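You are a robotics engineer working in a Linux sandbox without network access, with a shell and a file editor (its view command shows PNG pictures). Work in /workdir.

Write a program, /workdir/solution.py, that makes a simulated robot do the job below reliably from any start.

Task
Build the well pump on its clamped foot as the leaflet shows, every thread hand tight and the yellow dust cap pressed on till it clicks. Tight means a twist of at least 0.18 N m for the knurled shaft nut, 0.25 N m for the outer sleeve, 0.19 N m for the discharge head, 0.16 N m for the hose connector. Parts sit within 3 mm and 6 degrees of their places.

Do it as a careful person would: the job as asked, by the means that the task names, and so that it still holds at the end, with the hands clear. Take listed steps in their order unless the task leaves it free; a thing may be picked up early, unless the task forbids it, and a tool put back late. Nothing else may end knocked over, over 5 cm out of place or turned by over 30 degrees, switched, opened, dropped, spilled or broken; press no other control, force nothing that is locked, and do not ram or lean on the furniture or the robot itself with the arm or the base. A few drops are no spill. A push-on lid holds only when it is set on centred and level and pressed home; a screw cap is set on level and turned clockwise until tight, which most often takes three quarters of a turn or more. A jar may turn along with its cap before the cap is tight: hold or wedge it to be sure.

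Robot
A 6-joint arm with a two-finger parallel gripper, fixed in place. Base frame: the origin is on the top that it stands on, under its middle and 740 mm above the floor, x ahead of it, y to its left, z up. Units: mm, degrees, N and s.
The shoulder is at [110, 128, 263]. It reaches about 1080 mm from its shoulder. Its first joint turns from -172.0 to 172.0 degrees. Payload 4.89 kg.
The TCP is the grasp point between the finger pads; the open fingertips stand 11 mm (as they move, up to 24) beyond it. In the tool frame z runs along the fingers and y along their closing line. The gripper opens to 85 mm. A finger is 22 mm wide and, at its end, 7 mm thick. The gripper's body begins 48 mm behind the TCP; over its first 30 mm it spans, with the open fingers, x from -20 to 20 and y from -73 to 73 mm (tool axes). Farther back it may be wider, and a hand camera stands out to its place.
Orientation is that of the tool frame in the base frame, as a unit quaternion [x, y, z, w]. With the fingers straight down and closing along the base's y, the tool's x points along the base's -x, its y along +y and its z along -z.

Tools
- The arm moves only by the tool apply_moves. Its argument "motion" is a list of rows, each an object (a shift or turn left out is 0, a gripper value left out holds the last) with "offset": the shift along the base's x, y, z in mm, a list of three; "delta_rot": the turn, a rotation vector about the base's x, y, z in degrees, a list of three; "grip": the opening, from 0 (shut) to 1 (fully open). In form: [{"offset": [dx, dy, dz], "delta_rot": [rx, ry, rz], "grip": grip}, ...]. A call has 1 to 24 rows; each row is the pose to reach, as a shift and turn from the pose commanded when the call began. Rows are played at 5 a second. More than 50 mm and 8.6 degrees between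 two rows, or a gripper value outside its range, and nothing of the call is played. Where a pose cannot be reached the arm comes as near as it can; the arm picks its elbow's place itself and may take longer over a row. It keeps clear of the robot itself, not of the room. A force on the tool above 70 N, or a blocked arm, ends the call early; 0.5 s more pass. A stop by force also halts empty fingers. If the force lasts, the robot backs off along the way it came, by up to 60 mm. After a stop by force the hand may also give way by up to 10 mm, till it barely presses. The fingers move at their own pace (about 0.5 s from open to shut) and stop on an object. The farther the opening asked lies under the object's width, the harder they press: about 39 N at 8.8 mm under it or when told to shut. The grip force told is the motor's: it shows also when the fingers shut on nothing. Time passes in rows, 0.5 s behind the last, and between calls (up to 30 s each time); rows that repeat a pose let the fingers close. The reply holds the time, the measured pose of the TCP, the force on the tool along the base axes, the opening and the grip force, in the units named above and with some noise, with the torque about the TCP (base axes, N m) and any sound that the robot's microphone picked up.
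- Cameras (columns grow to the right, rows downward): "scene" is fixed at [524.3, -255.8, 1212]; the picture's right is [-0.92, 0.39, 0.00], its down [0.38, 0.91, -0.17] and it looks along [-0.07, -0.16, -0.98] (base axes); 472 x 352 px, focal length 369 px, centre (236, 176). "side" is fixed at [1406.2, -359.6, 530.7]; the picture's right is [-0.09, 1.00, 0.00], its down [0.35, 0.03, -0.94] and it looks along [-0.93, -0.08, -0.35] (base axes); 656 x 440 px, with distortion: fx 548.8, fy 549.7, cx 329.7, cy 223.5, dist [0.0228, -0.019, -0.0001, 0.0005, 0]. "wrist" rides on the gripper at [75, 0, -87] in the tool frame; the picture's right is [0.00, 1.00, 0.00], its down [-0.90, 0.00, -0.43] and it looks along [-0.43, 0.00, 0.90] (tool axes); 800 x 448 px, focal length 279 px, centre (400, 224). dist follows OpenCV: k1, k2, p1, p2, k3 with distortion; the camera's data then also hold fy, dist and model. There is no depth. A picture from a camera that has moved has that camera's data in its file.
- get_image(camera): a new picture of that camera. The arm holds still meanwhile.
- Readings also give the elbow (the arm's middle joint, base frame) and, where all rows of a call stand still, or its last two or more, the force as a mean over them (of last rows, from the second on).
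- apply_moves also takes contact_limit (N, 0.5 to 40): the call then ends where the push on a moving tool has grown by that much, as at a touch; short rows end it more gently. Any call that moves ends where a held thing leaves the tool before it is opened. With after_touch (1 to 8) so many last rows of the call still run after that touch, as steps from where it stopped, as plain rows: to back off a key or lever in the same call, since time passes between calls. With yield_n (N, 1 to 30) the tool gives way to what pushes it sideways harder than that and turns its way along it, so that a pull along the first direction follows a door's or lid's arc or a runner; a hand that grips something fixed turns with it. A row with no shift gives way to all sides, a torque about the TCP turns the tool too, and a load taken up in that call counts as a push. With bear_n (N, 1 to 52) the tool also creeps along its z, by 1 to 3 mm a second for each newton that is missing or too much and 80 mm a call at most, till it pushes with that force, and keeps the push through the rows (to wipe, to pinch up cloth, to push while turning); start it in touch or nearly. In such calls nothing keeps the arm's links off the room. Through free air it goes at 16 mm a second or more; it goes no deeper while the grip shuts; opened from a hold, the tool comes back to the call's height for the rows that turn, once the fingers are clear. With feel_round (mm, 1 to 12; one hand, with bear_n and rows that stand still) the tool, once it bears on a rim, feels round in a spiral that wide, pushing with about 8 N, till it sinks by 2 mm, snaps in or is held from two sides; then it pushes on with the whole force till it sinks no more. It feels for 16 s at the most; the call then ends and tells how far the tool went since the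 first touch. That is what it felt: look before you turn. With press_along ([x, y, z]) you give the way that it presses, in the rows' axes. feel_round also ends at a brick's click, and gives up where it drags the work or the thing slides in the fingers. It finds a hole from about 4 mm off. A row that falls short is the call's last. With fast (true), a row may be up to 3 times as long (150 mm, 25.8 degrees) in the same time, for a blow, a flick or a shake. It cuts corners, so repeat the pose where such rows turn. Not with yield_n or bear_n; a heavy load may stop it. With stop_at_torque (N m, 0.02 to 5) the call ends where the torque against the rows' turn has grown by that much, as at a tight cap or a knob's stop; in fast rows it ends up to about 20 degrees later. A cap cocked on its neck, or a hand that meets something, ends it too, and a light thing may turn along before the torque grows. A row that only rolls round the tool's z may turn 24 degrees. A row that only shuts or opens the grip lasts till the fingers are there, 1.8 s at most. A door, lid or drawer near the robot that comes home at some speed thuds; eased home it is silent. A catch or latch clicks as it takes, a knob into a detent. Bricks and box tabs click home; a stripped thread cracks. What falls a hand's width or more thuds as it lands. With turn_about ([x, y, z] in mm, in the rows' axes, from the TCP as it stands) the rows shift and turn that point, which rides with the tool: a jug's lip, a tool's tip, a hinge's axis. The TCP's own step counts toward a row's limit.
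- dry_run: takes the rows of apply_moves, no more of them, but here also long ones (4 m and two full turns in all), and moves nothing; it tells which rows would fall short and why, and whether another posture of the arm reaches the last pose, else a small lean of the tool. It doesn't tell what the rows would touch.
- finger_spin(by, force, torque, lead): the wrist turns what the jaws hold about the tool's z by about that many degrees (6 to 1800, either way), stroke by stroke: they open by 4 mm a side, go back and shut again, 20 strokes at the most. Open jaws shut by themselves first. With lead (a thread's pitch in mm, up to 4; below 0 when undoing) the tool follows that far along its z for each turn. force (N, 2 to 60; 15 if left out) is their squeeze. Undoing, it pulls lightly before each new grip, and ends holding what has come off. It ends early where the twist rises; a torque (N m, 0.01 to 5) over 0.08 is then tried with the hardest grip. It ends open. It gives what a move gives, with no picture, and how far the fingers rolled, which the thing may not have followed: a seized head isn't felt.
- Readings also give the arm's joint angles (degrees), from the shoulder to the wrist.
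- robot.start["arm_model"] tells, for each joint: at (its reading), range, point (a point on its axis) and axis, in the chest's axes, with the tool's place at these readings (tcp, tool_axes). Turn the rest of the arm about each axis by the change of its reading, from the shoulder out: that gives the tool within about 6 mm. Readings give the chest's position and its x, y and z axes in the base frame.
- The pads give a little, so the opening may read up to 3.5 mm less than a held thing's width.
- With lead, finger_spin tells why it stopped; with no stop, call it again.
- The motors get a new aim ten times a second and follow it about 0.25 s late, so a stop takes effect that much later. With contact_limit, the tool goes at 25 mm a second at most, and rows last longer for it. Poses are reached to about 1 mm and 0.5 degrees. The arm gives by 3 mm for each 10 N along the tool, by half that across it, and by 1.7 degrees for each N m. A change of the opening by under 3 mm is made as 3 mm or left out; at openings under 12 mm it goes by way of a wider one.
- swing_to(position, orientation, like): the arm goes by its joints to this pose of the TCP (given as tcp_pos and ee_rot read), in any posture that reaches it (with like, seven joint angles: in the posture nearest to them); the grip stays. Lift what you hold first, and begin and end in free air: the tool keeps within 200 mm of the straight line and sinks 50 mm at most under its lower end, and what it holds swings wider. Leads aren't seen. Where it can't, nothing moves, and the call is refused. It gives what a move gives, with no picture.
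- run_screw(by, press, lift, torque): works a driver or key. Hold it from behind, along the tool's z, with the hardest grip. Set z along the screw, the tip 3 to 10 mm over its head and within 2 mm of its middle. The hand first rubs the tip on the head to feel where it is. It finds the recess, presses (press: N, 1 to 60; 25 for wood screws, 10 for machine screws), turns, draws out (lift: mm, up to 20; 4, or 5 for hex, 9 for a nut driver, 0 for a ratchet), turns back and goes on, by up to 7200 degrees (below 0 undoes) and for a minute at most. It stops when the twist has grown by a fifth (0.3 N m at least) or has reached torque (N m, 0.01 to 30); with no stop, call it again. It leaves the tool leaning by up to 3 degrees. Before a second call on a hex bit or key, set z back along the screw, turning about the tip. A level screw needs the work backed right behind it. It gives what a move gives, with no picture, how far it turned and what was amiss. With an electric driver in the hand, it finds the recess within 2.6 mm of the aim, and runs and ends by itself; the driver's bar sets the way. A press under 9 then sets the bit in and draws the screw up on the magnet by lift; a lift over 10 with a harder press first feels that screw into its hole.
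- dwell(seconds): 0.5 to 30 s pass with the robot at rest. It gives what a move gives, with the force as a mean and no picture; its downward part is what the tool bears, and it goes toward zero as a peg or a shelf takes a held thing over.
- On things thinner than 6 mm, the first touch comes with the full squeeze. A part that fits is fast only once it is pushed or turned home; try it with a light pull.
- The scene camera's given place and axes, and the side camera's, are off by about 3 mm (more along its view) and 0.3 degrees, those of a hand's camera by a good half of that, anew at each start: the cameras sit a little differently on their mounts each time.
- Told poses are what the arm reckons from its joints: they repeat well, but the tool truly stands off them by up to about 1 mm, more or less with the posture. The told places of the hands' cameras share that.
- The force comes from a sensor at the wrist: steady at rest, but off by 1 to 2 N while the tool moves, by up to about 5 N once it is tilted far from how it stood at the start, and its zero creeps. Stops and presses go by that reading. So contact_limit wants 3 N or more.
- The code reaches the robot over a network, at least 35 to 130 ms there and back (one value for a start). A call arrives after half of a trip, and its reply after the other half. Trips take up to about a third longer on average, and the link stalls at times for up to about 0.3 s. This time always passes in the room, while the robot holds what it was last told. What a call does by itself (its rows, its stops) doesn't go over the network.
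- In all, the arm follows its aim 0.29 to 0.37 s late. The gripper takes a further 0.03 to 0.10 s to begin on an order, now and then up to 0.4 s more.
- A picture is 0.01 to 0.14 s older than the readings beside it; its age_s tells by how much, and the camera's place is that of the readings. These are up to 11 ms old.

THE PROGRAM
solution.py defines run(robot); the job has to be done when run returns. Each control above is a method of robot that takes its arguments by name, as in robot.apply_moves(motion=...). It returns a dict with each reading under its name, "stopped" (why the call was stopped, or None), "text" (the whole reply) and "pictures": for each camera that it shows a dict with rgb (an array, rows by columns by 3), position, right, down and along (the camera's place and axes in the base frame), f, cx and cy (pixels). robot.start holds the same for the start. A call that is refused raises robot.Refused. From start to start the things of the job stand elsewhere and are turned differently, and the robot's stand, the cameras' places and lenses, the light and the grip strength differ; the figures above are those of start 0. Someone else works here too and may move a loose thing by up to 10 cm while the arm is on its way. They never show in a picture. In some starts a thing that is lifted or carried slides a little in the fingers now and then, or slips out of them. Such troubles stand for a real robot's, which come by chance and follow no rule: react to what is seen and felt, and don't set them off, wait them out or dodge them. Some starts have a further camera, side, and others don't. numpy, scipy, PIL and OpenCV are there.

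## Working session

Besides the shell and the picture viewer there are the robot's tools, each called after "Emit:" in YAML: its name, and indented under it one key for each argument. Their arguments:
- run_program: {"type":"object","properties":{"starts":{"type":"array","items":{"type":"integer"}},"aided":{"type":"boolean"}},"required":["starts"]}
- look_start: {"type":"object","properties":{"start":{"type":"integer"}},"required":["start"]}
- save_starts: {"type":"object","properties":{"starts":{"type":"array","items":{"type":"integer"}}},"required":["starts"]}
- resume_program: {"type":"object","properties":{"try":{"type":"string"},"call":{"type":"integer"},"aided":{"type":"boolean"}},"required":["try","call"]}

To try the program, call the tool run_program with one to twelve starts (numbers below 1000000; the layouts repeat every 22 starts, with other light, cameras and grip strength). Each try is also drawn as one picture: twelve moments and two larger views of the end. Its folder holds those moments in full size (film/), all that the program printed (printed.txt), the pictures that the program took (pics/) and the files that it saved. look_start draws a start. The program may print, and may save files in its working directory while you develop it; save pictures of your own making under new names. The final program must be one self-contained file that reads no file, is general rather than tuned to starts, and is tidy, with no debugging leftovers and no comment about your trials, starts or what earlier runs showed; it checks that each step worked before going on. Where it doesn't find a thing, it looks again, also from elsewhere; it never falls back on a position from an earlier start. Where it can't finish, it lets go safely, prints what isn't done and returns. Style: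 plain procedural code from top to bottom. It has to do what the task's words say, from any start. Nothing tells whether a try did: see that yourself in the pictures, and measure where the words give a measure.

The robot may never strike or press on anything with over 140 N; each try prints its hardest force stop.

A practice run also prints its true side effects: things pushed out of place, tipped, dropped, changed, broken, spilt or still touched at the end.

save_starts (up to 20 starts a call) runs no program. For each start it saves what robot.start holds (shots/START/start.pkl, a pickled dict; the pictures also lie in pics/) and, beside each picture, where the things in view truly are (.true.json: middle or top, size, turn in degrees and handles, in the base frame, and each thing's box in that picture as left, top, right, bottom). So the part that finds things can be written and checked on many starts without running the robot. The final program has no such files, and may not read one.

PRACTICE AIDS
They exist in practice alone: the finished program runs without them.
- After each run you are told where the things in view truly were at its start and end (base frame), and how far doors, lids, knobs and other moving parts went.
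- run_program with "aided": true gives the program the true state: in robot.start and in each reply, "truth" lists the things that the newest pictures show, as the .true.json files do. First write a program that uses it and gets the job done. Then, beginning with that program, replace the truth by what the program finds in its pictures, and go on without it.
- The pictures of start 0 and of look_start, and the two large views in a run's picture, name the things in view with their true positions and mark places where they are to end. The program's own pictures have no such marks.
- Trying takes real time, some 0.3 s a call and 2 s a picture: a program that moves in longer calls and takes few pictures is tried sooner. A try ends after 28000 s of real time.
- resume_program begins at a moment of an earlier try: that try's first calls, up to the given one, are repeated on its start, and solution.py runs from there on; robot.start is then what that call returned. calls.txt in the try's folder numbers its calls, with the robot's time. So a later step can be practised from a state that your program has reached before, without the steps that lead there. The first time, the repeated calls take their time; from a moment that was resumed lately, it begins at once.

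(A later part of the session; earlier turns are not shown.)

```bash
cd /workdir && cat src/40_see.py src/42_bench.py src/43_find.py
```

```text
# ---------------------------------------------------------------- pictures

MAT_COLOUR = np.array([74.0, 116.0, 94.0])


def as_view(picture):
    """A picture with its camera's pose, its colours balanced on the bench's green mat."""
    axes = np.column_stack([picture["right"], picture["down"], picture["along"]]).astype(float)
    rgb = np.asarray(picture["rgb"], np.float32)
    red, green, blue = cv2.split(cv2.blur(rgb, (3, 3)) + 4)
    greenish = (green > 1.2 * red) & (green > 1.05 * blue) & (green > 40)
    mat = np.median(rgb[greenish], axis=0) if greenish.mean() > 0.02 else MAT_COLOUR
    told = np.array(picture["position"], float), axes
    return SimpleNamespace(rgb=(rgb * (MAT_COLOUR / mat)).astype(np.float32), told=told, camera=told,
                           focal=np.array([picture["f"], picture.get("fy", picture["f"])], float),
                           centre=np.array([picture["cx"], picture["cy"]], float))


def project(view, points):
    local = (points - view.camera[0]) @ view.camera[1]
    return view.centre + view.focal * local[..., :2] / np.maximum(local[..., 2:], 1.0)


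def sight_lines(view, pixels):
    flat = (np.asarray(pixels, float) - view.centre) / view.focal
    return np.concatenate([flat, np.ones_like(flat[..., :1])], axis=-1) @ view.camera[1].T


def on_level(view, pixels, height):
    """Where these pixels lie on the level plane at this height."""
    lines = sight_lines(view, pixels)
    return view.camera[0] + lines * (height - view.camera[0][2]) / np.minimum(lines[..., 2:], -0.05)


def sample(view, image, points):
    """An image's values where these points show; zero outside the picture."""
    pixels = project(view, points).astype(np.float32).reshape(-1, 2)
    rows = np.resize(pixels, (len(pixels) // 1024 + 1, 1024, 2))
    values = cv2.remap(image, rows, None, cv2.INTER_LINEAR).reshape((-1,) + image.shape[2:])
    return values[:len(pixels)].reshape(points.shape[:-1] + image.shape[2:])


def ramp(value, low, high):
    return np.clip((value - low) / (high - low), 0, 1)


def colours(rgb):
    """How well each pixel fits each of the job's colours, from 0 to 1."""
    red, green, blue = np.moveaxis(rgb + 6, -1, 0)
    cool, warm, light = np.log(green / red), np.log(green / blue), (red + green + blue) / 3
    plain = ramp(np.abs(cool - 0.03), 0.26, 0.14) * ramp(np.abs(warm - 0.04), 0.3, 0.16)
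    mat = ramp(cool, 0.16, 0.3) * ramp(warm, 0.02, 0.09) * ramp(warm, 0.45, 0.3) * ramp(green, 22, 36)
    white = plain * ramp(light, 125, 170)
    brass = ramp(cool, 0.18, 0.02) * ramp(cool, -0.6, -0.4) * ramp(warm, 0.22, 0.42)
    return {"mat": mat, "not mat": 1 - mat, "white": white, "brass": brass,
            "gleam": np.maximum(white, brass * ramp(light, 60, 85)),
            "paper": plain * ramp(light, 110, 150),
            "dark": plain * ramp(light, 115, 80),
            "steel": plain * ramp(light, 50, 80),
            "dim": ramp(light, 110, 75),
            "yellow": ramp(cool, -0.6, -0.4) * ramp(warm, 0.6, 0.9) * ramp(light, 90, 115),
            "red": ramp(cool, -0.4, -0.7) * ramp(warm, 0.5, 0.3)}


def tints(view):
    if not hasattr(view, "tints"):
        view.tints = colours(cv2.GaussianBlur(view.rgb, (0, 0), 0.6))
    return view.tints


def placed(points, spots):
    """The points of a model at each of many spots (x, y, yaw) on the bench."""
    cos, sin = np.cos(np.radians(spots[:, 2:])), np.sin(np.radians(spots[:, 2:]))
    x, y, z = points.T
    return np.stack([spots[:, :1] + cos * x - sin * y, spots[:, 1:2] + sin * x + cos * y, z + 0 * cos], axis=-1)


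def best_spot(score, spots, steps):
    """The spot that scores best, refined from the best of these in ever smaller steps, and its score."""
    scores = np.concatenate([score(spots[k:k + 4000]) for k in range(0, len(spots), 4000)])
    nudges = grid(*[(-1, -0.5, 0, 0.5, 1) if step else (0,) for step in steps]) * steps
    for scale in (1, 1, 0.5, 0.25, 0.12):
        spots = spots[np.argmax(scores)] + nudges * scale
        scores = score(spots)
    return spots[np.argmax(scores)], scores.max()


def rim_points(view, pose, rim, reach):
    """Points, in a part's frame, of the sharpest edges near a rim: (height, radius, how the colour changes outward)."""
    height, radius, change = rim
    spokes = np.array([heading(angle) for angle in range(0, 360, 5)])
    steps = np.arange(-reach - 0.3, reach + 0.31, 0.1)
    points = spokes[:, None] * (radius + steps)[:, None] + UP * height
    shades = (sample(view, view.rgb, pose[0] + points @ pose[1].T) * change).mean(axis=2)
    slopes = ndimage.gaussian_filter1d(shades, 3, axis=1, order=1, mode="nearest")
    sharpest = slopes.argmax(axis=1)
    clear = (slopes.max(axis=1) > 0.5) & (sharpest > 2) & (sharpest < len(steps) - 3)
    return points[np.arange(len(spokes)), sharpest][clear]


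def fit_rim(view, pose, rim, reaches=(3.0, 1.5, 0.9)):
    """A part's pose slid across its axis to fit a rim, the rim's radius, and the share of the rim that showed."""
    circle = np.array([0.0, 0.0, rim[1]])
    for reach in reaches:
        points = rim_points(view, pose, rim, reach)[:, :2]
        if len(points) < 10:
            return pose, rim[1], 0.0
        slack = 0.1 if reach == reaches[-1] else 3.0

        def misses(circle):
            return np.append(np.linalg.norm(points - circle[:2], axis=1) - circle[2], slack * (circle[2] - rim[1]))

        circle = least_squares(misses, [0.0, 0.0, rim[1]], loss="soft_l1", f_scale=0.1).x
        circle = least_squares(misses, circle, loss="cauchy", f_scale=0.15).x
        pose = compose(pose, (circle * [1, 1, 0], np.eye(3)))
    return pose, circle[2], np.sum(np.abs(misses(circle)[:-1]) < 0.3) / 72


def corner_bearing(view, centre, radius, change=1):
    """Which way a corner of a hexagon points, and how plainly, given how the colour changes outward."""
    angles = np.arange(0, 360, 3)
    spokes = np.array([heading(angle) for angle in angles])
    shades = sum(sample(view, view.rgb, centre + spokes * radius * scale) for scale in (0.94, 1, 1.06))
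    shades = (shades * change).mean(axis=1)
    wave = -np.mean(shades * np.exp(6j * np.radians(angles))) / 3
    return np.degrees(np.angle(wave)) / 6, abs(wave)

# ---------------------------------------------------------------- the bench and the leaflet

LEAFLET_SIZE, LEAFLET_LEAN = np.array([211.0, 305.0]), 29.0


def bench_mask(view):
    """The largest stretch of mat in a picture."""
    labels, count = ndimage.label(ndimage.binary_opening(tints(view)["mat"] > 0.6, iterations=2))
    return labels == 1 + np.argmax(np.bincount(labels.ravel(), minlength=2)[1:])


def loose_things(view):
    """Rough places of the patches that the mat surrounds."""
    mat = bench_mask(view)
    labels, count = ndimage.label(ndimage.binary_fill_holes(mat) & (tints(view)["mat"] < 0.2))
    middles = ndimage.center_of_mass(labels > 0, labels, [k for k in range(1, count + 1) if np.sum(labels == k) > 12])
    return on_level(view, np.reshape(middles, (-1, 2))[:, ::-1], 10)


def find_leaflet(views, middle):
    """The pose of the middle of the leaflet's lower edge, with y pointing behind it."""
    half, tall = LEAFLET_SIZE

    def on_sheet(points):
        return np.insert(points, 1, 0, axis=1) @ turn([-LEAFLET_LEAN, 0, 0]).T + UP * 5

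    def frame(margin):
        across, up = np.linspace(-half, half, 8) * 0.9, tall * np.array([0.05, 0.15, 0.3, 0.55, 0.85])
        return on_sheet(np.vstack([grid(across, (-margin, tall + margin)), grid((-half - margin, half + margin), up)]))

    inside, around = np.vstack([frame(-9), on_sheet(grid((-130, 0, 130), (70, 150)))]), frame(9)
    layers = []
    for view in views:
        sheet = cv2.morphologyEx(tints(view)["paper"], cv2.MORPH_CLOSE, np.ones((7, 7)))
        printed = ramp(cv2.blur(sheet - tints(view)["paper"], (21, 21)), 0, 0.08)
        layers.append((view, (sheet * (0.3 + 0.7 * printed) - tints(view)["mat"]).astype(np.float32)))

    def score(spots):
        return sum(sample(view, layer, placed(inside, spots)).mean(axis=1)
                   - 0.8 * sample(view, layer, placed(around, spots)).mean(axis=1) for view, layer in layers)

    spots = grid(np.arange(-640, 641, 20), np.arange(-640, 641, 20), np.arange(0, 360, 7.5))
    behind = -spots[:, 0] * np.sin(np.radians(spots[:, 2])) + spots[:, 1] * np.cos(np.radians(spots[:, 2]))
    facing = (behind > 100) & (behind > 0.5 * np.hypot(spots[:, 0], spots[:, 1]))
    spot, fit = best_spot(score, spots[facing] + [middle[0], middle[1], 0], (20, 20, 6))
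    log('leaflet', spot, fit)  #DBG
    return standing_at(*spot)

# ---------------------------------------------------------------- finding the parts

def likeness(views, marks, spots):
    """How well a thing's marks show at each spot, from 0 to 1, in the two views that show them best."""
    scores = np.ones((len(views), len(spots)))
    for colour, points in marks:
        there = placed(points, spots)
        scores *= [sample(view, tints(view)[colour], there).mean(axis=1) for view in views]
    return np.sort(scores ** (1 / len(marks)), axis=0)[-2:].mean(axis=0)


def sightings(views, marks, places, most, yaws=(0,)):
    """The best few (score, spot), best first, for a thing with these marks near these places."""
    spots = places * [1, 1, 0]
    spots = spots[likeness(views, marks[:1], spots) > 0.3]
    spots = spots[likeness(views, marks[-1:], spots) > 0.25]
    spots = np.vstack([spots + [0, 0, yaw] for yaw in yaws])
    scores, found = likeness(views, marks, spots), []
    while len(found) < most and len(spots):
        best = spots[np.argmax(scores)]
        spot, score = best_spot(lambda trials: likeness(views, marks, trials), best[None], (3, 3, 8 * (len(yaws) > 1)))
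        found.append((score, spot))
        apart = np.linalg.norm(spots[:, :2] - best[:2], axis=1) > 25
        spots, scores = spots[apart], scores[apart]
    return sorted(found, key=lambda entry: -entry[0])


def part_at(kind, spot):
    """A part settled as it usually waits on the mat; the long ones lie, with their upper end toward the spot's yaw."""
    if not kind.lies:
        return SimpleNamespace(kind=kind, pose=standing_at(*spot), settled=True)
    axis = heading(spot[2])
    middle = np.array([spot[0], spot[1], 29.5 if kind is SLEEVE else 16])
    return SimpleNamespace(kind=kind, pose=(middle - axis * kind.height / 2, frame_along(axis)), settled=True)


def middle_of(part):
    return part.pose[0] + part.pose[1][:, 2] * part.kind.height / 2


def tilt_of(part):
    return np.degrees(np.arccos(np.clip(part.pose[1][2, 2], -1, 1)))


def lowest_of(part):
    return np.min(moved_balls(part_balls(part.kind), part.pose)[:, 2])


def stands(part):
    """Whether a part stands upright on the mat."""
    return tilt_of(part) < 3 and abs(part.pose[0][2]) < 3


def is_flat(part):
    """Whether a part rests on one of its ends, or nearly so."""
    return abs(tilt_of(part) - 90) > 68


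def forget(cell, part):
    cell.parts = [other for other in cell.parts if other is not part]


def bench_places(cell, step):
    """Places on the bench, before and beside the leaflet."""
    along = (cell.middle - cell.leaflet[0]) @ cell.leaflet[1][:, 0]
    places = grid(np.arange(along - 750, along + 750, step), np.arange(-580, 160, step), (0,))
    return cell.leaflet[0] + places @ cell.leaflet[1].T


def mat_places(cell, views):
    """Places within easy reach, and how much of what lies round each is mat."""
    places = bench_places(cell, 30)
    reach = np.linalg.norm((places - SHOULDER)[:, :2], axis=1)
    places = places[(reach > 360) & (reach < 760) & ((places - cell.leaflet[0]) @ cell.leaflet[1][:, 1] < 0)]
    around = places[:, None] + circles(0, 45, 95)
    shares = [sample(view, ndimage.binary_fill_holes(bench_mask(view)).astype(np.float32), around) for view in views]
    return places, np.max(shares, axis=0).mean(axis=1)


def find_parts(cell, views):
    """The parts still to be fitted that these views show; each thing goes to the kind that it is most like."""
    places = bench_places(cell, 5)
    for solid in fixed_solids(cell):
        places = places[distance_to(places + UP * 5, solid) > 4]
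    wanted = [step.kind.name for step in cell.steps]
    yaws = {SLEEVE.name: range(0, 180, 15), CONNECTOR.name: range(0, 360, 20)}
    found = [(score * kind.trust[0], part_at(kind, spot)) for kind in KINDS if kind.name in wanted
             for score, spot in sightings(views, kind.marks, places, 2 * wanted.count(kind.name) + 3, yaws.get(kind.name, (0,)))
             if score > 0.62]
    kind = cell.steps[0].kind
    if kind.lies:
        found += [(score * kind.trust[1], SimpleNamespace(kind=kind, pose=standing_at(*spot)))
                  for score, spot in sightings(views, kind.upright_marks, places, 3) if score > 0.68]
    parts = []
    for score, part in sorted(found, key=lambda entry: -entry[0]):
        body = moved_balls(part_balls(part.kind), part.pose)
        taken = [solid for other in parts for solid in part_solids(other)]
        inside = clearance(np.append(middle_of(part), 0)[None], taken) < 6 or clearance(body, taken) < -8
        if part.kind.name in wanted and not inside:
            wanted.remove(part.kind.name)
            part.settled = part.kind is SLEEVE or part.kind.name not in cell.dropped
            parts.append(part)
            part.score = score  #DBG
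    return parts


def edge_bearing(view, spot, half_length, half_width, height):
    """The yaw near the spot's that runs along and across the straight edges of a thing."""
    along, across = np.arange(-half_length, half_length, 0.5), np.arange(-half_width, half_width, 0.5)
    shades = sample(view, view.rgb, placed(grid(along, across, (height,)), spot[None])[0]).mean(axis=1)
    shades = shades.reshape(len(along), len(across))
    slope = ndimage.gaussian_filter(shades, 2, order=(1, 0)) + 1j * ndimage.gaussian_filter(shades, 2, order=(0, 1))
    slope = slope[5:-5, 5:-5]
    return spot[2] + np.degrees(np.angle(np.sum(slope ** 4 / (np.abs(slope) ** 2.5 + 1e-6)))) / 4


def sleeve_ends(view, spot):
    """The lying sleeve's spot, from its two ends and the seam of the band at its lower end, and how plainly they show."""
    along, across = np.arange(-85, 85.1, 0.25), np.arange(-20, 21, 2.0)
    points = grid(along, across, (0,))
    points[:, 2] = 29.5 + np.sqrt(29 ** 2 - points[:, 1] ** 2)
    shades = np.log(sample(view, view.rgb, placed(points, spot[None])[0]) + 10).reshape(len(along), len(across), 3)
    edges = np.sqrt(np.linalg.norm(ndimage.gaussian_filter1d(shades, 2, axis=0, order=1), axis=2)).mean(axis=1)
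    edges = ndimage.gaussian_filter1d(edges, 2)
    trials = grid(np.arange(-20, 20.1, 0.25), (1, -1))
    low, seam, plain, high = (np.interp(trials[:, 0] + trials[:, 1] * at, along, edges) for at in (-61.7, -54.3, 54.3, 61.7))
    scores = np.cbrt(np.maximum(low - plain, 0) * np.maximum(seam - plain, 0) * np.maximum(high - plain, 0))
    shift, way = trials[np.argmax(scores)]
    return spot + heading(spot[2]) * shift + [0, 0, 90 - 90 * way], scores.max()


def fit_lying(view, part):
    """A lying part's place and direction from a close picture, and how like it the picture is."""
    kind, middle = part.kind, middle_of(part)
    spot = np.array([middle[0], middle[1], bearing(part.pose[1][:, 2])])
    nudges = grid(np.arange(-9, 9.1, 0.75), np.arange(-9, 9.1, 0.75), (0,))
    for _ in range(3):
        spot[2] = edge_bearing(view, spot, *((48, 22, 52) if kind is SLEEVE else (23, 13, 29)))
        scores = likeness([view], kind.marks, spot + nudges)
        spot = spot + np.average(nudges, axis=0, weights=np.exp(80 * (scores - scores.max())))
    if kind is SLEEVE:
        spot, plain = sleeve_ends(view, spot)
        log('band', spot, plain)  #DBG
        return part_at(kind, spot).pose, 4 * plain
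    return part_at(kind, spot).pose, scores.max()
```

```bash
cd /workdir && cat src/44_survey.py src/46_fallen.py src/50_grasp.py
```

```text
# ---------------------------------------------------------------- looking about

LOOK_DISTANCE = 235


def scenery_at(leaflet):
    """The leaflet on its stand and the partition behind it, as solids."""
    half, tall = LEAFLET_SIZE
    sheet = compose(leaflet, (np.zeros(3), turn([-LEAFLET_LEAN, 0, 0])))
    return [box(sheet, (-half - 8, -8, 0), (half + 8, 100, tall + 8)), box(leaflet, (-1200, 170, 0), (1200, 340, 450))]


def snap(cell):
    play(cell, [cell.aim] * 2)
    reply = cell.robot.get_image(camera="wrist")
    cell.truth = reply.get("truth", [])  #DBG
    view = as_view(reply["pictures"]["wrist"])
    view.camera = compose(view.told, cell.camera_error)
    return view


def viewpoints(cell, place, yaws, leans):
    """Tool poses that bring the hand camera to this place, best first."""
    balls, solids, found = hand_balls(85), all_solids(cell), []
    for lean in leans:
        for yaw in yaws:
            axes = hand_rotation(yaw, lean)
            pose = place - axes @ cell.mount[0], axes
            room = room_at(pose, balls, solids)
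            if room > 12:
                roll = abs(arm_joints(pose)[5] - cell.reply["joint angles"][-1])
                found.append((min(room, 30) - roll / 20 - abs(lean - leans[0]), pose))
    return [pose for score, pose in sorted(found, key=lambda entry: -entry[0])]


def look_from(cell, place, yaws, leans):
    """A picture with the hand camera at this place; None if the arm can't get it there."""
    for pose in viewpoints(cell, place, yaws, leans)[:12:2]:
        if travel(cell, pose, 85):
            return snap(cell)
    return None


def survey_views(cell, columns, rows):
    """Pictures from above the bench, at these distances beside the parts' middle and before the leaflet."""
    origin, axes = cell.leaflet
    along, across = (cell.middle - origin) @ axes[:, 0], bearing(axes[:, 1])
    if (cell.aim[0] - cell.middle) @ axes[:, 0] > 0:
        columns = columns[::-1]
    views = []
    for k, column in enumerate(columns):
        for row in rows[::(-1) ** k]:
            for share in (1, 0.75, 0.5):
                place = origin + axes @ [along + column * share, -row, 450]
                view = look_from(cell, place, (across, across + 180), (-10, -25))
                if view is not None:
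                    views.append(view)
                    break
    return views


def calibrate(cell):
    """Look at the foot's dark seal from all sides, to fix both the shaft's place and how the hand camera sits."""
    seal, seen = (55, 10, 1), []
    over = cell.foot[0] + UP * (55 + LOOK_DISTANCE)
    yaws = [yaw for yaw in np.arange(-150, 151, 10) + bearing(over - SHOULDER) if viewpoints(cell, over, (yaw,), (-25,))]
    for k, yaw in enumerate(yaws[::max(1, (len(yaws) - 1) // 5)]):
        view = (look_from(cell, over + heading(yaw + 90) * 40 * (-1) ** k, (yaw,), (-25,))
                or look_from(cell, over, (yaw,), (-25,)))
        if view is not None:
            pose, radius, share = fit_rim(view, cell.foot, seal, (4.5, 3.0, 1.5, 0.9))
            if share > 0.4:
                seen.append((view, project(view, pose[0] + UP * 55)))
    if len(seen) < 3:
        return False

    def misses(guess):
        gaps = []
        for view, pixel in seen:
            view.camera = compose(view.told, (guess[2:5], turn(guess[5:])))
            gaps += list((on_level(view, pixel, 55)[:2] - guess[:2]) / 0.3)
        return np.concatenate([gaps, guess[2:5] / 1.7, guess[5:] / 0.17])

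    best = least_squares(misses, np.concatenate([cell.foot[0][:2], np.zeros(6)])).x
    log('calib', best, 'res', misses(best)[:-6] * .3)  #DBG
    cell.camera_error = best[2:5], turn(best[5:])
    cell.foot = standing_at(best[0], best[1], bearing(cell.foot[1][:, 0]))
    return np.abs(misses(best)).max() < 6


def take_stock(cell, widely=False):
    """Survey the bench for the parts still to be fitted, more widely if some don't show."""
    cell.views = []
    for columns, rows in (((-330, 0, 330), (140, 350)), ((-560, -170, 170, 560), (60, 250, 440))):
        cell.views += survey_views(cell, columns, rows)
        if not cell.views or cell.foot is None and not find_foot(cell, cell.views):
            continue
        for view in cell.views:
            view.camera = compose(view.told, cell.camera_error)
        cell.parts, cell.mat = find_parts(cell, cell.views), mat_places(cell, cell.views)
        versus(cell)  #DBG
        if len(cell.parts) == len(cell.steps) and not widely:
            return
    if not cell.views:
        raise Unfinished("the arm finds no way to look over the bench")
    if cell.foot is None:
        raise Unfinished("the pump's foot wasn't found")


def find_foot(cell, views):
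    for score, spot in sightings(views, FOOT_MARKS, bench_places(cell, 5), 3, range(0, 180, 15)):
        log('foot', score, spot)  #DBG
        cell.foot = standing_at(*spot)
        if score > 0.65 and calibrate(cell):
            return True
    cell.foot = None
    return False


def is_there(view, part):
    """Bring a part's place up to date from a close picture; False if it doesn't show where it was."""
    middle = middle_of(part)
    spot = np.array([middle[0], middle[1], bearing(part.pose[1][:, 2])])
    marks = part.kind.upright_marks if stands(part) else part.kind.marks
    nudges = grid(np.arange(-9, 9.1, 1), np.arange(-9, 9.1, 1), (0,))
    scores = likeness([view], marks, spot + nudges)
    part.score = scores.max()  #DBG
    if scores.max() < 0.66:
        return False
    part.pose = shifted(part.pose, np.average(nudges, axis=0, weights=np.exp(60 * (scores - scores.max()))))
    return True


def inspect(cell, part, yaws):
    """Look straight down on a part and fix its pose. False if it, or a thing near it, is no longer where it was."""
    middle = middle_of(part)
    place = middle * [1, 1, 2] + UP * LOOK_DISTANCE
    view = look_from(cell, place, yaws, (-25,))
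    for aside in [np.zeros(3)] + [heading(way) * length for length in (50, 90) for way in range(0, 360, 45)]:
        view = view or look_from(cell, place + aside, range(0, 360, 15), (-25, -10, -35, 5))
    if view is None or not is_there(view, part):
        log('not there', part.kind.name, view is None, getattr(part, 'score', 0))  #DBG
        return False
    if stands(part):
        part.pose, radius, share = fit_rim(view, standing_at(*part.pose[0][:2]), part.kind.rim)
        log('rim', part.pose[0] - middle, radius - part.kind.rim[1], share)  #DBG
    else:
        part.pose, share = fit_lying(view, part)
    for other in cell.parts:
        column, row = project(view, middle_of(other))
        plain = np.linalg.norm(middle_of(other) - middle) < 170 and 40 < row < 215
        if other is not part and other.settled and plain and not hidden(cell, view, other) and not is_there(view, other):
            log('neighbour gone', other.kind.name, other.score, middle_of(other))  #DBG
            cell.doubt = True
    return share > 0.35


def hidden(cell, view, part):
    """Whether something may stand between the camera and a part."""
    sight = ball_row(middle_of(part), view.camera[0], part.kind.outline[0][0])
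    return clearance(sight[sight[:, 2] > 45], all_solids(cell, part)) < 5


def open_cell(robot):
    """All that is known before the arm moves."""
    cell = SimpleNamespace(robot=robot, held=None, foot=None, parts=[], steps=list(STEPS), dropped=set(), missed=[], scenery=[],
                           doubt=False, clicks=0, pump=[(36, 0, 22), (26, 0, 55), (5.8, 0, 137), (4, 0, 152)],
                           camera_error=(np.zeros(3), np.eye(3)))
    note(cell, robot.start)
    cell.aim = cell.tool
    cell.mount = compose(inverse(cell.tool), as_view(robot.start["pictures"]["wrist"]).told)
    return cell


def look_round(cell):
    """Lift the hand over everything, swing it toward the parts and look to both sides for the leaflet."""
    views = [as_view(cell.robot.start["pictures"][camera]) for camera in ("scene", "wrist")]
    things = loose_things(views[0])
    play(cell, [raised(cell.aim, height) for height in np.linspace(cell.aim[0][2], 520, 10)], 85)
    for _ in range(6):
        toward = bearing(np.median(things, axis=0) - SHOULDER) if len(things) > 2 else bearing(cell.aim[0] - SHOULDER) + 25
        swing = turn(UP * wrap(toward - bearing(cell.aim[0] - SHOULDER)))
        play(cell, swing_between(cell.aim, (SHOULDER + swing @ (cell.aim[0] - SHOULDER), swing @ cell.aim[1])))
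        for roll in (-90, 90):
            left = roll - cell.reply["joint angles"][-1]
            angles = np.linspace(0, left, 2 + int(abs(left) / 8))
            play(cell, [(cell.aim[0], cell.aim[1] @ turn(UP * angle)) for angle in angles])
            views.append(snap(cell))
        views.append(as_view(cell.robot.get_image(camera="scene")["pictures"]["scene"]))
        things = max(things, loose_things(views[-1]), key=len)
        if len(things) > 2:
            cell.middle = np.median(things, axis=0)
            log('things', len(things), cell.middle, len(loose_things(views[0]))); find_leaflet(views[:2], cell.middle)  #DBG
            cell.leaflet = find_leaflet(views, cell.middle)
            cell.scenery = scenery_at(cell.leaflet)
            return
    raise Unfinished("no parts show on the bench")

# ---------------------------------------------------------------- parts that have fallen

def bulk_of(kind):
    """The radius of the ball round a part's middle that holds it."""
    return np.hypot(max(radius for radius, low, high in kind.outline), kind.height / 2)


def bench_only(view):
    """A picture with all that lies beyond the mat's edges painted over."""
    mat = ndimage.binary_opening(tints(view)["mat"] > 0.6, iterations=4)
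    inside = np.zeros(mat.shape, np.uint8)
    if mat.any():
        cv2.fillConvexPoly(inside, cv2.convexHull(cv2.findNonZero(mat.astype(np.uint8))), 1)
    rgb = np.where(inside[..., None], view.rgb, MAT_COLOUR).astype(np.float32)
    return SimpleNamespace(rgb=rgb, camera=view.camera, focal=view.focal, centre=view.centre)


def close_up(view, middle, reach):
    """What a picture shows within this reach of a place, as a small picture of its own."""
    zoom = 70 * np.linalg.norm(middle - view.camera[0]) / (reach * view.focal[0])
    shift = 70 - zoom * project(view, middle)
    rgb = cv2.warpAffine(view.rgb, np.column_stack([np.eye(2) * zoom, shift]), (141, 141), borderValue=tuple(MAT_COLOUR))
    return SimpleNamespace(rgb=rgb, camera=view.camera, focal=view.focal * zoom, centre=view.centre * zoom + shift)


def patch_of(view, kind):
    """The pixels that have a kind's colour, in light or in shade, and those that they surround."""
    shaded = np.maximum(tints(view)[kind.colour], colours(1.7 * view.rgb)[kind.colour])
    near = ndimage.binary_dilation(shaded > 0.4, iterations=8) & (tints(view)["mat"] < 0.5) & (tints(view)["steel"] < 0.5)
    return ndimage.binary_fill_holes((shaded > 0.4) | near)


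def hulls_of(outline):
    return [np.vstack([circles(low, radius), circles(high, radius)]) for radius, low, high in outline]


def cover_of(view, hulls, pose):
    """The pixels that a thing in this pose covers."""
    mask = np.zeros(view.rgb.shape[:2], np.uint8)
    for ends in hulls:
        pixels = np.clip(project(view, pose[0] + ends @ pose[1].T), -2000, 2000)
        cv2.fillConvexPoly(mask, cv2.convexHull((pixels * 16).astype(np.int32)), 1, shift=4)
    return mask > 0


def open_to_view(cell, view, part):
    """The pixels that neither the pump nor any other part covers, nor the foot's plate if it has the part's colour."""
    things = [(hulls_of(other.kind.outline), other.pose) for other in cell.parts if other is not part]
    plate = [grid((-62, 62), (-47, 47), (0, 10)), grid((-54, 54), (-14, 14), (10, 23))] if part.kind.colour == "steel" else []
    return ~np.any([cover_of(view, *thing) for thing in things + [(hulls_of(cell.pump) + plate, cell.foot)]], axis=0)


def fit_outline(cell, views, part):
    """The pose near a part's rough one in which it covers its colour in all these views, and how well it does."""
    kind, rough, hulls = part.kind, middle_of(part), hulls_of(part.kind.outline)
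    spots = rough * [1, 1, 0] + grid(np.arange(-36, 37, 3), np.arange(-36, 37, 3), np.arange(5, 15 + bulk_of(kind), 3))
    depths = 0
    for view in [close_up(view, rough, 1.3 * bulk_of(kind) + 50) for view in views]:
        depth = ndimage.distance_transform_edt(patch_of(view, kind) & open_to_view(cell, view, part))
        depths += sample(view, np.sqrt(depth).astype(np.float32), spots)
    middle = spots[np.argmax(depths - np.linalg.norm(spots - rough, axis=1) / 30)]
    views = [close_up(view, middle, 1.5 * bulk_of(kind) + 8) for view in views]
    worths = [np.where(patch_of(view, kind), 0.1 + 0.9 * tints(view)[kind.colour], -0.3 - 0.4 * tints(view)["mat"])
              * open_to_view(cell, view, part) for view in views]

    def pose_of(guess, axes):
        axes = axes @ turn([4 * guess[3], 4 * guess[4], 0])
        place = (middle + guess[:3] - axes[:, 2] * kind.height / 2) * [1, 1, 0]
        return place + UP * (abs(guess[2]) - np.min(np.vstack(hulls) @ axes[2])), axes

    def cost(guess, axes):
        pose = pose_of(guess, axes)
        covered = sum(worth[cover_of(view, hulls, pose)].sum() for view, worth in zip(views, worths))
        return -covered * (1 + 0.02 * (abs(pose[1][2, 2]) > 0.999) - 0.005 * abs(guess[2]))

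    fits = [(0, np.zeros(5), turn(heading(yaw) * tilt))
            for tilt in range(0, 181, 30) for yaw in range(0, 360, 30 if tilt % 180 else 360)]
    for count, tries, stride in ((len(fits), 70, 5), (12, 250, 3)):
        results = [(minimize(cost, guess, (axes,), "Nelder-Mead",
                             options=dict(maxfev=tries, initial_simplex=guess + stride * np.eye(6, 5, -1))), axes)
                   for _, guess, axes in fits[:count]]
        fits = sorted([(result.fun, result.x, axes) for result, axes in results], key=lambda fit: fit[0])
    pose, matches = pose_of(*fits[0][1:]), []
    for view, worth in zip(views, worths):
        cover = cover_of(view, hulls, pose)
        near = ndimage.binary_dilation(cover, iterations=10)
        matches.append(np.sum(cover & (worth > 0)) / max(1, np.sum(cover & (worth < 0) | near & (worth > 0))))
    return pose, np.median(matches)


def end_for_end(part):
    return compose(part.pose, (UP * part.kind.height, turn([180, 0, 0])))


def taken_the_wrong_way(views, part):
    """Whether the pattern on its ends, which its outline can't tell apart, shows a part's pose to be end for end."""
    if isinstance(part.kind.ends, str):
        return part.kind.ends == "alike" and tilt_of(part) > 90
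    inner, outer, strong, on_upper = part.kind.ends
    across = np.arange(-outer, outer + 0.1, 0.5)
    points, strengths = grid(across, across, (0,)), []
    ring = np.abs(np.linalg.norm(points, axis=1) - (inner + outer) / 2) <= (outer - inner) / 2
    for place, axes in (end_for_end(part), part.pose):
        facing = [unit(place - view.camera[0]) @ axes[:, 2] for view in views]
        view = views[np.argmax(facing)]
        shades = np.log(sample(view, view.rgb, place + points @ axes.T).mean(axis=1) + 10).reshape(len(across), -1)
        pattern = 2 * ndimage.gaussian_gradient_magnitude(shades, 1.5).ravel()[ring].mean()
        strengths.append(pattern if max(facing) > 0.3 else strong)
    log('  ends', np.array(strengths) * 100)  #DBG
    return (strengths[0] > strengths[1]) != on_upper


def views_round(cell, part):
    """Pictures of a part from above, and slanting ones from three sides."""
    middle, height = middle_of(part), 200 + 2 * bulk_of(part.kind)
    views = [look_from(cell, middle * [1, 1, 0] + UP * (height + 20), range(0, 360, 15), (-25, -10))]
    for side in range(0, 360, 120):
        for way in (side, side + 40, side - 40):
            place = middle * [1, 1, 0] + (heading(way) * 0.65 + UP) * height
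            sight = ball_row(middle, place, 15)
            if clearance(sight[sight[:, 2] > 60], fixed_solids(cell)) > 5:
                views.append(look_from(cell, place, range(way - 90, way + 91, 15), (-35, -25, -45)))
                if views[-1] is not None:
                    break
    return [bench_only(view) for view in views if view is not None]


def examine(cell, part):
    """Fix the pose of a part that may lie any way up. False if it isn't there."""
    for _ in range(2):
        before, views = middle_of(part), views_round(cell, part)
        if len(views) < 2:
            return False
        record_look(cell, part, views)  #DBG
        part.pose, match = fit_outline(cell, views, part)
        if match < 0.3 or np.linalg.norm((middle_of(part) - before)[:2]) < 30:
            break
    if taken_the_wrong_way(views, part):
        part.pose = end_for_end(part)
    middle = middle_of(part)
    log('EXAMINED', part.kind.name, middle, 'tilt', tilt_of(part), 'low', lowest_of(part), 'match', match, len(views)); tru_near(cell, part)  #DBG
    if lowest_of(part) < 3 and tilt_of(part) < 7:
        part.pose, part.settled = standing_at(*middle[:2]), True
    elif lowest_of(part) < 5 and abs(tilt_of(part) - 90) < 12 and part.kind is SLEEVE:
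        part.pose, part.settled = part_at(part.kind, (*middle[:2], bearing(part.pose[1][:, 2]))).pose, True
    return match > 0.55


def search_for(cell, kind):
    """Examine the patches of a kind's colour that the last survey left unexplained. True if one is such a part."""
    part, views = SimpleNamespace(kind=kind), [bench_only(view) for view in cell.views]
    for view in views:
        unexplained = ndimage.binary_erosion(open_to_view(cell, view, part), iterations=2) * tints(view)[kind.colour]
        view.tints = {"own": unexplained, "other": 1 - unexplained}
    places, height = bench_places(cell, 5), 0.55 * bulk_of(kind)
    for solid in ROBOT_STAND + cell.scenery:
        places = places[distance_to(places + UP * 5, solid) > 4]
    marks = [("own", circles(height, 0.2 * height, 0.5 * height)), ("other", circles(height, 2 * height + 10))]
    for score, spot in sightings(views, marks, places, 4):
        log('candidate', score, spot)  #DBG
        part.pose, part.settled = standing_at(*spot), False
        if score > 0.55 and examine(cell, part):
            part.score = score  #DBG
            cell.parts.append(part)
            return True
    return False

# ---------------------------------------------------------------- choosing a grasp

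ALL_YAWS = range(0, 360, 10)


def grasp_pose(part, yaw, lean, slide=0, short=0):
    """The tool's pose for gripping a part, and the part's width there.

    The grasp may slide from its usual place and, on a part that doesn't stand, stop short of the usual depth.
    """
    axes = hand_rotation(yaw, lean)
    if stands(part):
        width, low = part.kind.grip
        side = 1 if lean <= 0 else -1
        corner = part.pose[0] + UP * low + heading(yaw) * (slide + side * 11 * np.cos(np.radians(2 * lean)))
        return (corner - axes @ [-11 * side, 0, fingertip(width)], axes), width
    width, along, depth = part.kind.side_grip
    centre = part.pose[0] + part.pose[1][:, 2] * (along + slide)
    if askew(part, axes):
        spread = (moved_balls(part_balls(part.kind), part.pose)[:, :3] - middle_of(part)) @ axes[:, 1]
        width = min(85, np.ptp(spread))
        centre = middle_of(part) + heading(yaw) * slide + axes[:, 1] * (spread.max() + spread.min()) / 2
    tips = centre + axes[:, 2] * depth
    tips[2] = max(tips[2], max(0, lowest_of(part)) + 1.5 + 11 * abs(axes[2, 0]))
    return (tips - axes[:, 2] * (fingertip(width) + short), axes), width


def askew(part, axes):
    """Whether the fingers, turned like this, shut on a part other than across its axis."""
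    return abs(part.pose[1][:, 2] @ axes[:, 1]) > 0.4


def fouls_itself(part, pose):
    """Whether the long sleeve would meet the gripper's body before the fingers are round it."""
    balls = hand_balls(72)
    return part.kind is SLEEVE and clearance(moved_balls(balls[balls[:, 3] > 5], pose), part_solids(part)) < 4


def grasp_options(cell, part, leans, yaws, slides=(0,), spare=14, least=3):
    """The grasps of a part that have the least room asked and haven't just failed, best first."""
    solids, options = all_solids(cell, part), []
    for lean, yaw, slide, short in grid(leans, yaws, slides, (0,) if part.settled else (0, 4, 8)):
        pose, width = grasp_pose(part, yaw, lean, slide, short)
        balls = hand_balls(min(85, width + spare))
        if width > 77 or room_at(pose, balls, solids) < least or fouls_itself(part, pose):
            continue
        if any(len(line_between(pose, missed, 8, 4)) == 1 for missed in cell.missed[-3:]):
            continue
        for back in (UP, -pose[1][:, 2]):
            above = shifted(pose, back * 45 / back[2] ** 0.5)
            rooms = [room_at(step, balls, solids) for step in [above] + line_between(above, pose, 12, 8)]
            if min(rooms) >= least and rooms[0] >= 3:
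                score = min(*rooms, 20) - abs(arm_joints(pose)[5]) / 40 - abs(lean - leans[0]) / 3 - abs(slide) / 5 - 3 * short
                narrowest = min(part.kind.side_grip[0], part.kind.height) if askew(part, pose[1]) else width
                options.append(SimpleNamespace(pose=pose, above=above, width=width, narrowest=narrowest, yaw=yaw, lean=lean,
                                               gap=min(85, width + spare), score=score))
                break
    return sorted(options, key=lambda option: -option.score)


def moving_grasps(cell, part, rooms):
    """Grasps that serve only to move a part elsewhere.

    Where the plain ones are few, those are added that are off its middle, barely open and from any side, with each of
    these rooms in turn; a room below zero uses up the margins that the solids have.
    """
    top, leans = bearing(part.pose[1][:, 2]), sorted(range(-45, 46, 5), key=abs)
    cramped = (0, -10, 10, -15, 15, -20, 20, -30, 30, -45, 45), ALL_YAWS, (0, -7, 7)
    if stands(part):
        grasps = grasp_options(cell, part, (-10, 0, -20, 15, -30, 30, -45, 45), ALL_YAWS)
    elif part.kind is SLEEVE:
        grasps = grasp_options(cell, part, leans, (top, top + 180), (0, -20, -42, 20))
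        cramped = leans, (top, top + 180), (0, -20, -42, 20, -55, 35)
    else:
        grasps = grasp_options(cell, part, leans, range(0, 360, 20) if is_flat(part) else (top, top + 180))
    for least in rooms:
        if len(grasps) < 4:
            grasps += grasp_options(cell, part, *cramped, spare=8, least=least)
    return grasps


def way_out(cell):
    """Poses that lift the part just gripped: straight up, or first a little aside where something overhangs it."""
    solids, balls = all_solids(cell), carried_balls(cell.gap, cell.held)

    def way(aside):
        low, high = shifted(cell.aim, UP * 7), shifted(cell.aim, aside + UP * 50)
        return ([low] + line_between(low, shifted(low, aside), 10, 8) if aside.any() else []) + line_between(
            shifted(low, aside), high, 15, 8)

    def merit(aside):
        rooms = [min(room_at(pose, balls, solids), 8) for pose in way(aside)]
        return min(rooms[-3:]) + 0.5 * min(rooms) - np.linalg.norm(aside) / 20

    asides = [np.zeros(3)] + [heading(angle) * length for length in (15, 30, 45) for angle in range(0, 360, 30)]
    return way(asides[0] if merit(asides[0]) > 8 else max(asides, key=merit))
```

```bash
cd /workdir && cat src/55_handle.py
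```

```text
# ---------------------------------------------------------------- picking up and putting down

def held_pose(cell):
    return compose(cell.tool, cell.held.in_hand)


def tool_for(part, pose):
    return compose(pose, inverse(part.in_hand))


def holding(cell):
    return cell.held is not None and abs(cell.gap - cell.held.width) < 4


def approach(cell, grasps):
    """Bring the open hand over the best of these grasps that the arm gets to, and give that grasp; None if there is none."""
    for grasp in grasps[:10]:
        log('PICK', grasp.pose[0], grasp.yaw, grasp.lean, grasp.score)  #DBG
        if travel(cell, grasp.above, grasp.gap, [grasp.pose]):
            return grasp
        cell.missed.append(grasp.pose)
    return None


def pick_up(cell, part, grasp):
    """From over a grasp, grip the part and lift it a little. False if that failed."""
    if grasp is None:
        return False
    log('  picking', part.kind.name, part.pose[0])  #DBG
    if feel_toward(cell, grasp.pose, 6):
        set_gap(cell, max(0, grasp.narrowest - 12))
        if grasp.narrowest - 3.5 < cell.gap < grasp.width + 3.5 and (not stands(part) or note_grip(cell, part, grasp)):
            part.in_hand = compose(inverse(cell.tool), part.pose)
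            part.width, part.open_gap, part.lean = cell.gap, grasp.gap, grasp.lean
            cell.held = part
            play(cell, way_out(cell))
            return holding(cell)
        brief(cell, 'bad grip')  #DBG
        set_gap(cell, grasp.gap)
    cell.missed.append(grasp.pose)
    glide(cell, grasp.above, step=20)
    return False


def note_grip(cell, part, grasp):
    """See how an upright part sits in the shut fingers. False if it doesn't show there."""
    view = snap(cell)
    seen, radius, share = fit_rim(view, part.pose, part.kind.rim)
    shift, closing = seen[0] - part.pose[0], cell.tool[1][:, 1]
    log('  grip', shift @ turn(UP * grasp.yaw), radius - part.kind.rim[1], share, cell.gap, cell.reply['finger_force'], 'y', (seen[0] - cell.tool[0]) @ closing)  #DBG
    true_in_hand(cell, part, view, 'grip')  #DBG
    if grasp.lean > -15:
        shift = closing * (shift @ closing)
    yaw = corner_bearing(view, seen[0] + UP * 10, 5.6)[0] if part.kind is IMPELLER else 0
    part.pose = standing_at(*(part.pose[0] + shift)[:2], yaw)
    return share > 0.2


def release(cell):
    part, cell.held = cell.held, None
    set_gap(cell, part.open_gap)


def room_for(cell, poses):
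    """How well the hand can bring the held part to all these poses and open there; under 1 if it can't."""
    part = cell.held
    tools = [tool_for(part, pose) for pose in poses]
    room = min(room_at(tool, hand_balls(part.open_gap), all_solids(cell, part)) for tool in tools)
    return room if room < 1 else min(room, 15) + 12 - abs(arm_joints(tools[0])[5]) / 15


def free_places(cell, part):
    """Bare places on the mat within easy reach, the roomiest first."""
    places, on_mat = cell.mat
    room = np.min([distance_to(places + UP * z, solid) for solid in all_solids(cell, part) for z in (10, 120)], axis=0)
    merit = np.minimum(room, 170) + 400 * on_mat - np.abs(np.linalg.norm((places - SHOULDER)[:, :2], axis=1) - 540) / 6
    merit -= np.linalg.norm(places - cell.foot[0], axis=1) / 8 + 3 * np.maximum(0, np.abs(bearing((places - SHOULDER).T)) - 70)
    return places[np.argsort(-merit)][:12]


def put_down(cell, poses_at):
    """Set the held part on a bare place, in the best of the poses that poses_at gives for that place."""
    part = cell.held
    for place in free_places(cell, part):
        merit, pose = max([(room_for(cell, (pose, shifted(pose, UP * 40))), pose) for pose in poses_at(place)],
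                          key=lambda entry: entry[0], default=(0, None))
        if merit > 4 and travel(cell, tool_for(part, shifted(pose, UP * 30)), then=[tool_for(part, pose)]):
            log('PUT', place, merit, 'tilt', np.degrees(np.arccos(np.clip(pose[1][2, 2], -1, 1))))  #DBG
            feel_toward(cell, tool_for(part, shifted(pose, -UP * 12)), 5)
            part.pose = pose
            part.settled = part.settled and (stands(part) or part.kind is SLEEVE)
            release(cell)
            back = -cell.aim[1][:, 2] if cell.aim[1][2, 2] > -0.75 else UP
            glide(cell, shifted(cell.aim, back * 50), step=20)
            return True
        if not holding(cell):
            return False
    return False


def resting_poses(part, place, lean):
    """The poses in which a held part touches the mat at this place, with the hand at this lean."""
    poses = []
    for yaw in range(0, 360, 15):
        axes = hand_rotation(yaw, lean) @ part.in_hand[1]
        lowest = np.min(part_balls(part.kind)[:, :3] @ axes[2])
        poses.append((place - axes[:, 2] * [1, 1, 0] * part.kind.height / 2 - UP * lowest, axes))
    return poses


def tilt_to_lose(part):
    """How far to turn a part toward upright at one go: all the way, or till it lies if the hand can't lean that much."""
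    tilt = tilt_of(part)
    return tilt if tilt <= part.kind.steepest + 66 else tilt - 105


def raising_grasps(cell, part, yaws):
    """Grasps of a lying or fallen part from its upper end, with which the hand can turn it toward upright."""
    tilt = tilt_to_lose(part)
    leans = [lean for lean in range(-70, 36, 5) if lean <= part.kind.steepest - tilt + 1]
    return grasp_options(cell, part, sorted(leans, key=lambda lean: abs(lean + tilt / 2))[:7], yaws)


def handy_poses(cell, poses):
    """Those of the held part's poses from which it can be stood up best."""
    trials = [SimpleNamespace(kind=cell.held.kind, pose=pose, settled=True) for pose in poses]
    if stands(trials[0]):
        return poses
    merits = [max([grasp.score for grasp in raising_grasps(cell, trial, (bearing(trial.pose[1][:, 2]),))], default=-20)
              for trial in trials]
    return [pose for pose, merit in zip(poses, merits) if merit > max(max(merits) - 6, -20)]


def put_back(cell):
    """Set the held part down on the mat the way up that it was."""
    part = cell.held
    return (put_down(cell, lambda place: handy_poses(cell, resting_poses(part, place, part.lean)))
            or holding(cell) and put_down(cell, lambda place: resting_poses(part, place, part.lean)))


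def put_upright(cell):
    """Set the held part down as nearly upright as the hand can; a flat part falls the rest of the way."""
    part = cell.held
    upright = wrap(np.degrees(np.arctan2(-part.in_hand[1][0, 2], -part.in_hand[1][2, 2])) - 90) + 90
    ideal = upright - tilt_of(part) + tilt_to_lose(part)
    leans = [ideal] if part.kind is SLEEVE else sorted({min(ideal, lean) for lean in (60, 55, 50, 45)}, reverse=True)
    return any(holding(cell) and put_down(cell, lambda place: resting_poses(part, place, lean)) for lean in leans)


def move_aside(cell, part):
    """Take a part with any grasp that has room and set it down on a bare place."""
    return pick_up(cell, part, approach(cell, moving_grasps(cell, part, (3, -1, -6)))) and put_back(cell)


def stand_up(cell, part):
    """Turn a lying or fallen part toward upright, or first lay it where the hand can get at its upper end."""
    yaws = ALL_YAWS if is_flat(part) else (bearing(part.pose[1][:, 2]),)
    grasp = approach(cell, raising_grasps(cell, part, yaws)) if part.settled or part.kind is not SLEEVE else None
    if grasp is None:
        return move_aside(cell, part)
    return pick_up(cell, part, grasp) and put_upright(cell)


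def will_be_boxed_in(cell, part):
    """Whether the pump, grown as it will have by a part's turn, leaves the hand no good room to grip it."""
    before = cell.steps[:[step.kind.name for step in cell.steps].index(part.kind.name)]
    grown = [section for step in before for section in sections_of(step)]
    if np.linalg.norm((middle_of(part) - cell.foot[0])[:2]) > 260 or not grown:
        return False
    solids = fixed_solids(cell) + [cylinder(cell.foot, *section) for section in grown]
    top = bearing(part.pose[1][:, 2])
    for lean, yaw in grid((0, -15, 15, -30, 30, -45, 45), ALL_YAWS if is_flat(part) else (top, top + 180)):
        pose, width = grasp_pose(part, yaw, lean)
        if all(room_at(shifted(pose, UP * lift), hand_balls(width + 14), solids) > 6 for lift in (0, 45, 150)):
            return False
    return True


def make_room(cell):
    """Move those parts away from the pump that could no longer be got at later, the big ones first. False if that failed."""
    for part in sorted(cell.parts, key=lambda part: -bulk_of(part.kind)):
        if will_be_boxed_in(cell, part) and moving_grasps(cell, part, (-6,)):
            log('EARLY', part.kind.name, middle_of(part))  #DBG
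            if not (inspect(cell, part, []) if part.settled else examine(cell, part)):
                return False
            grasp = approach(cell, moving_grasps(cell, part, (3, -1)))
            if grasp is not None and not (pick_up(cell, part, grasp) and put_back(cell)):
                return False
    return True


def fetch(cell, step):
    """Pick up a part for this step, held as the step needs it. False if things aren't as they were last seen."""
    for _ in range(8):
        if not any(part.kind is step.kind for part in cell.parts) and not (cell.surveyed and search_for(cell, step.kind)):
            return False
        parts = sorted([part for part in cell.parts if part.kind is step.kind],
                       key=lambda part: np.linalg.norm(part.pose[0] - cell.foot[0]))
        choices = ((part, grasp_options(cell, part, step.leans, ALL_YAWS)) for part in parts if stands(part))
        part, grasps = next((choice for choice in choices if choice[1]), (parts[0], []))
        if not part.settled and not examine(cell, part):
            forget(cell, part)
            continue
        if part.settled and not inspect(cell, part, [grasp.yaw for grasp in grasps[:1]]):
            return False
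        if cell.doubt and not cell.surveyed:
            return False
        if not stands(part):
            if not stand_up(cell, part):
                return False
            continue
        yaws = [grasp.yaw for grasp in grasps[:1]]
        grasp = (approach(cell, grasp_options(cell, part, step.leans, yaws))
                 or approach(cell, grasp_options(cell, part, step.leans, ALL_YAWS)))
        if grasp is not None:
            return pick_up(cell, part, grasp)
        if not move_aside(cell, part):
            return False
    return False
```

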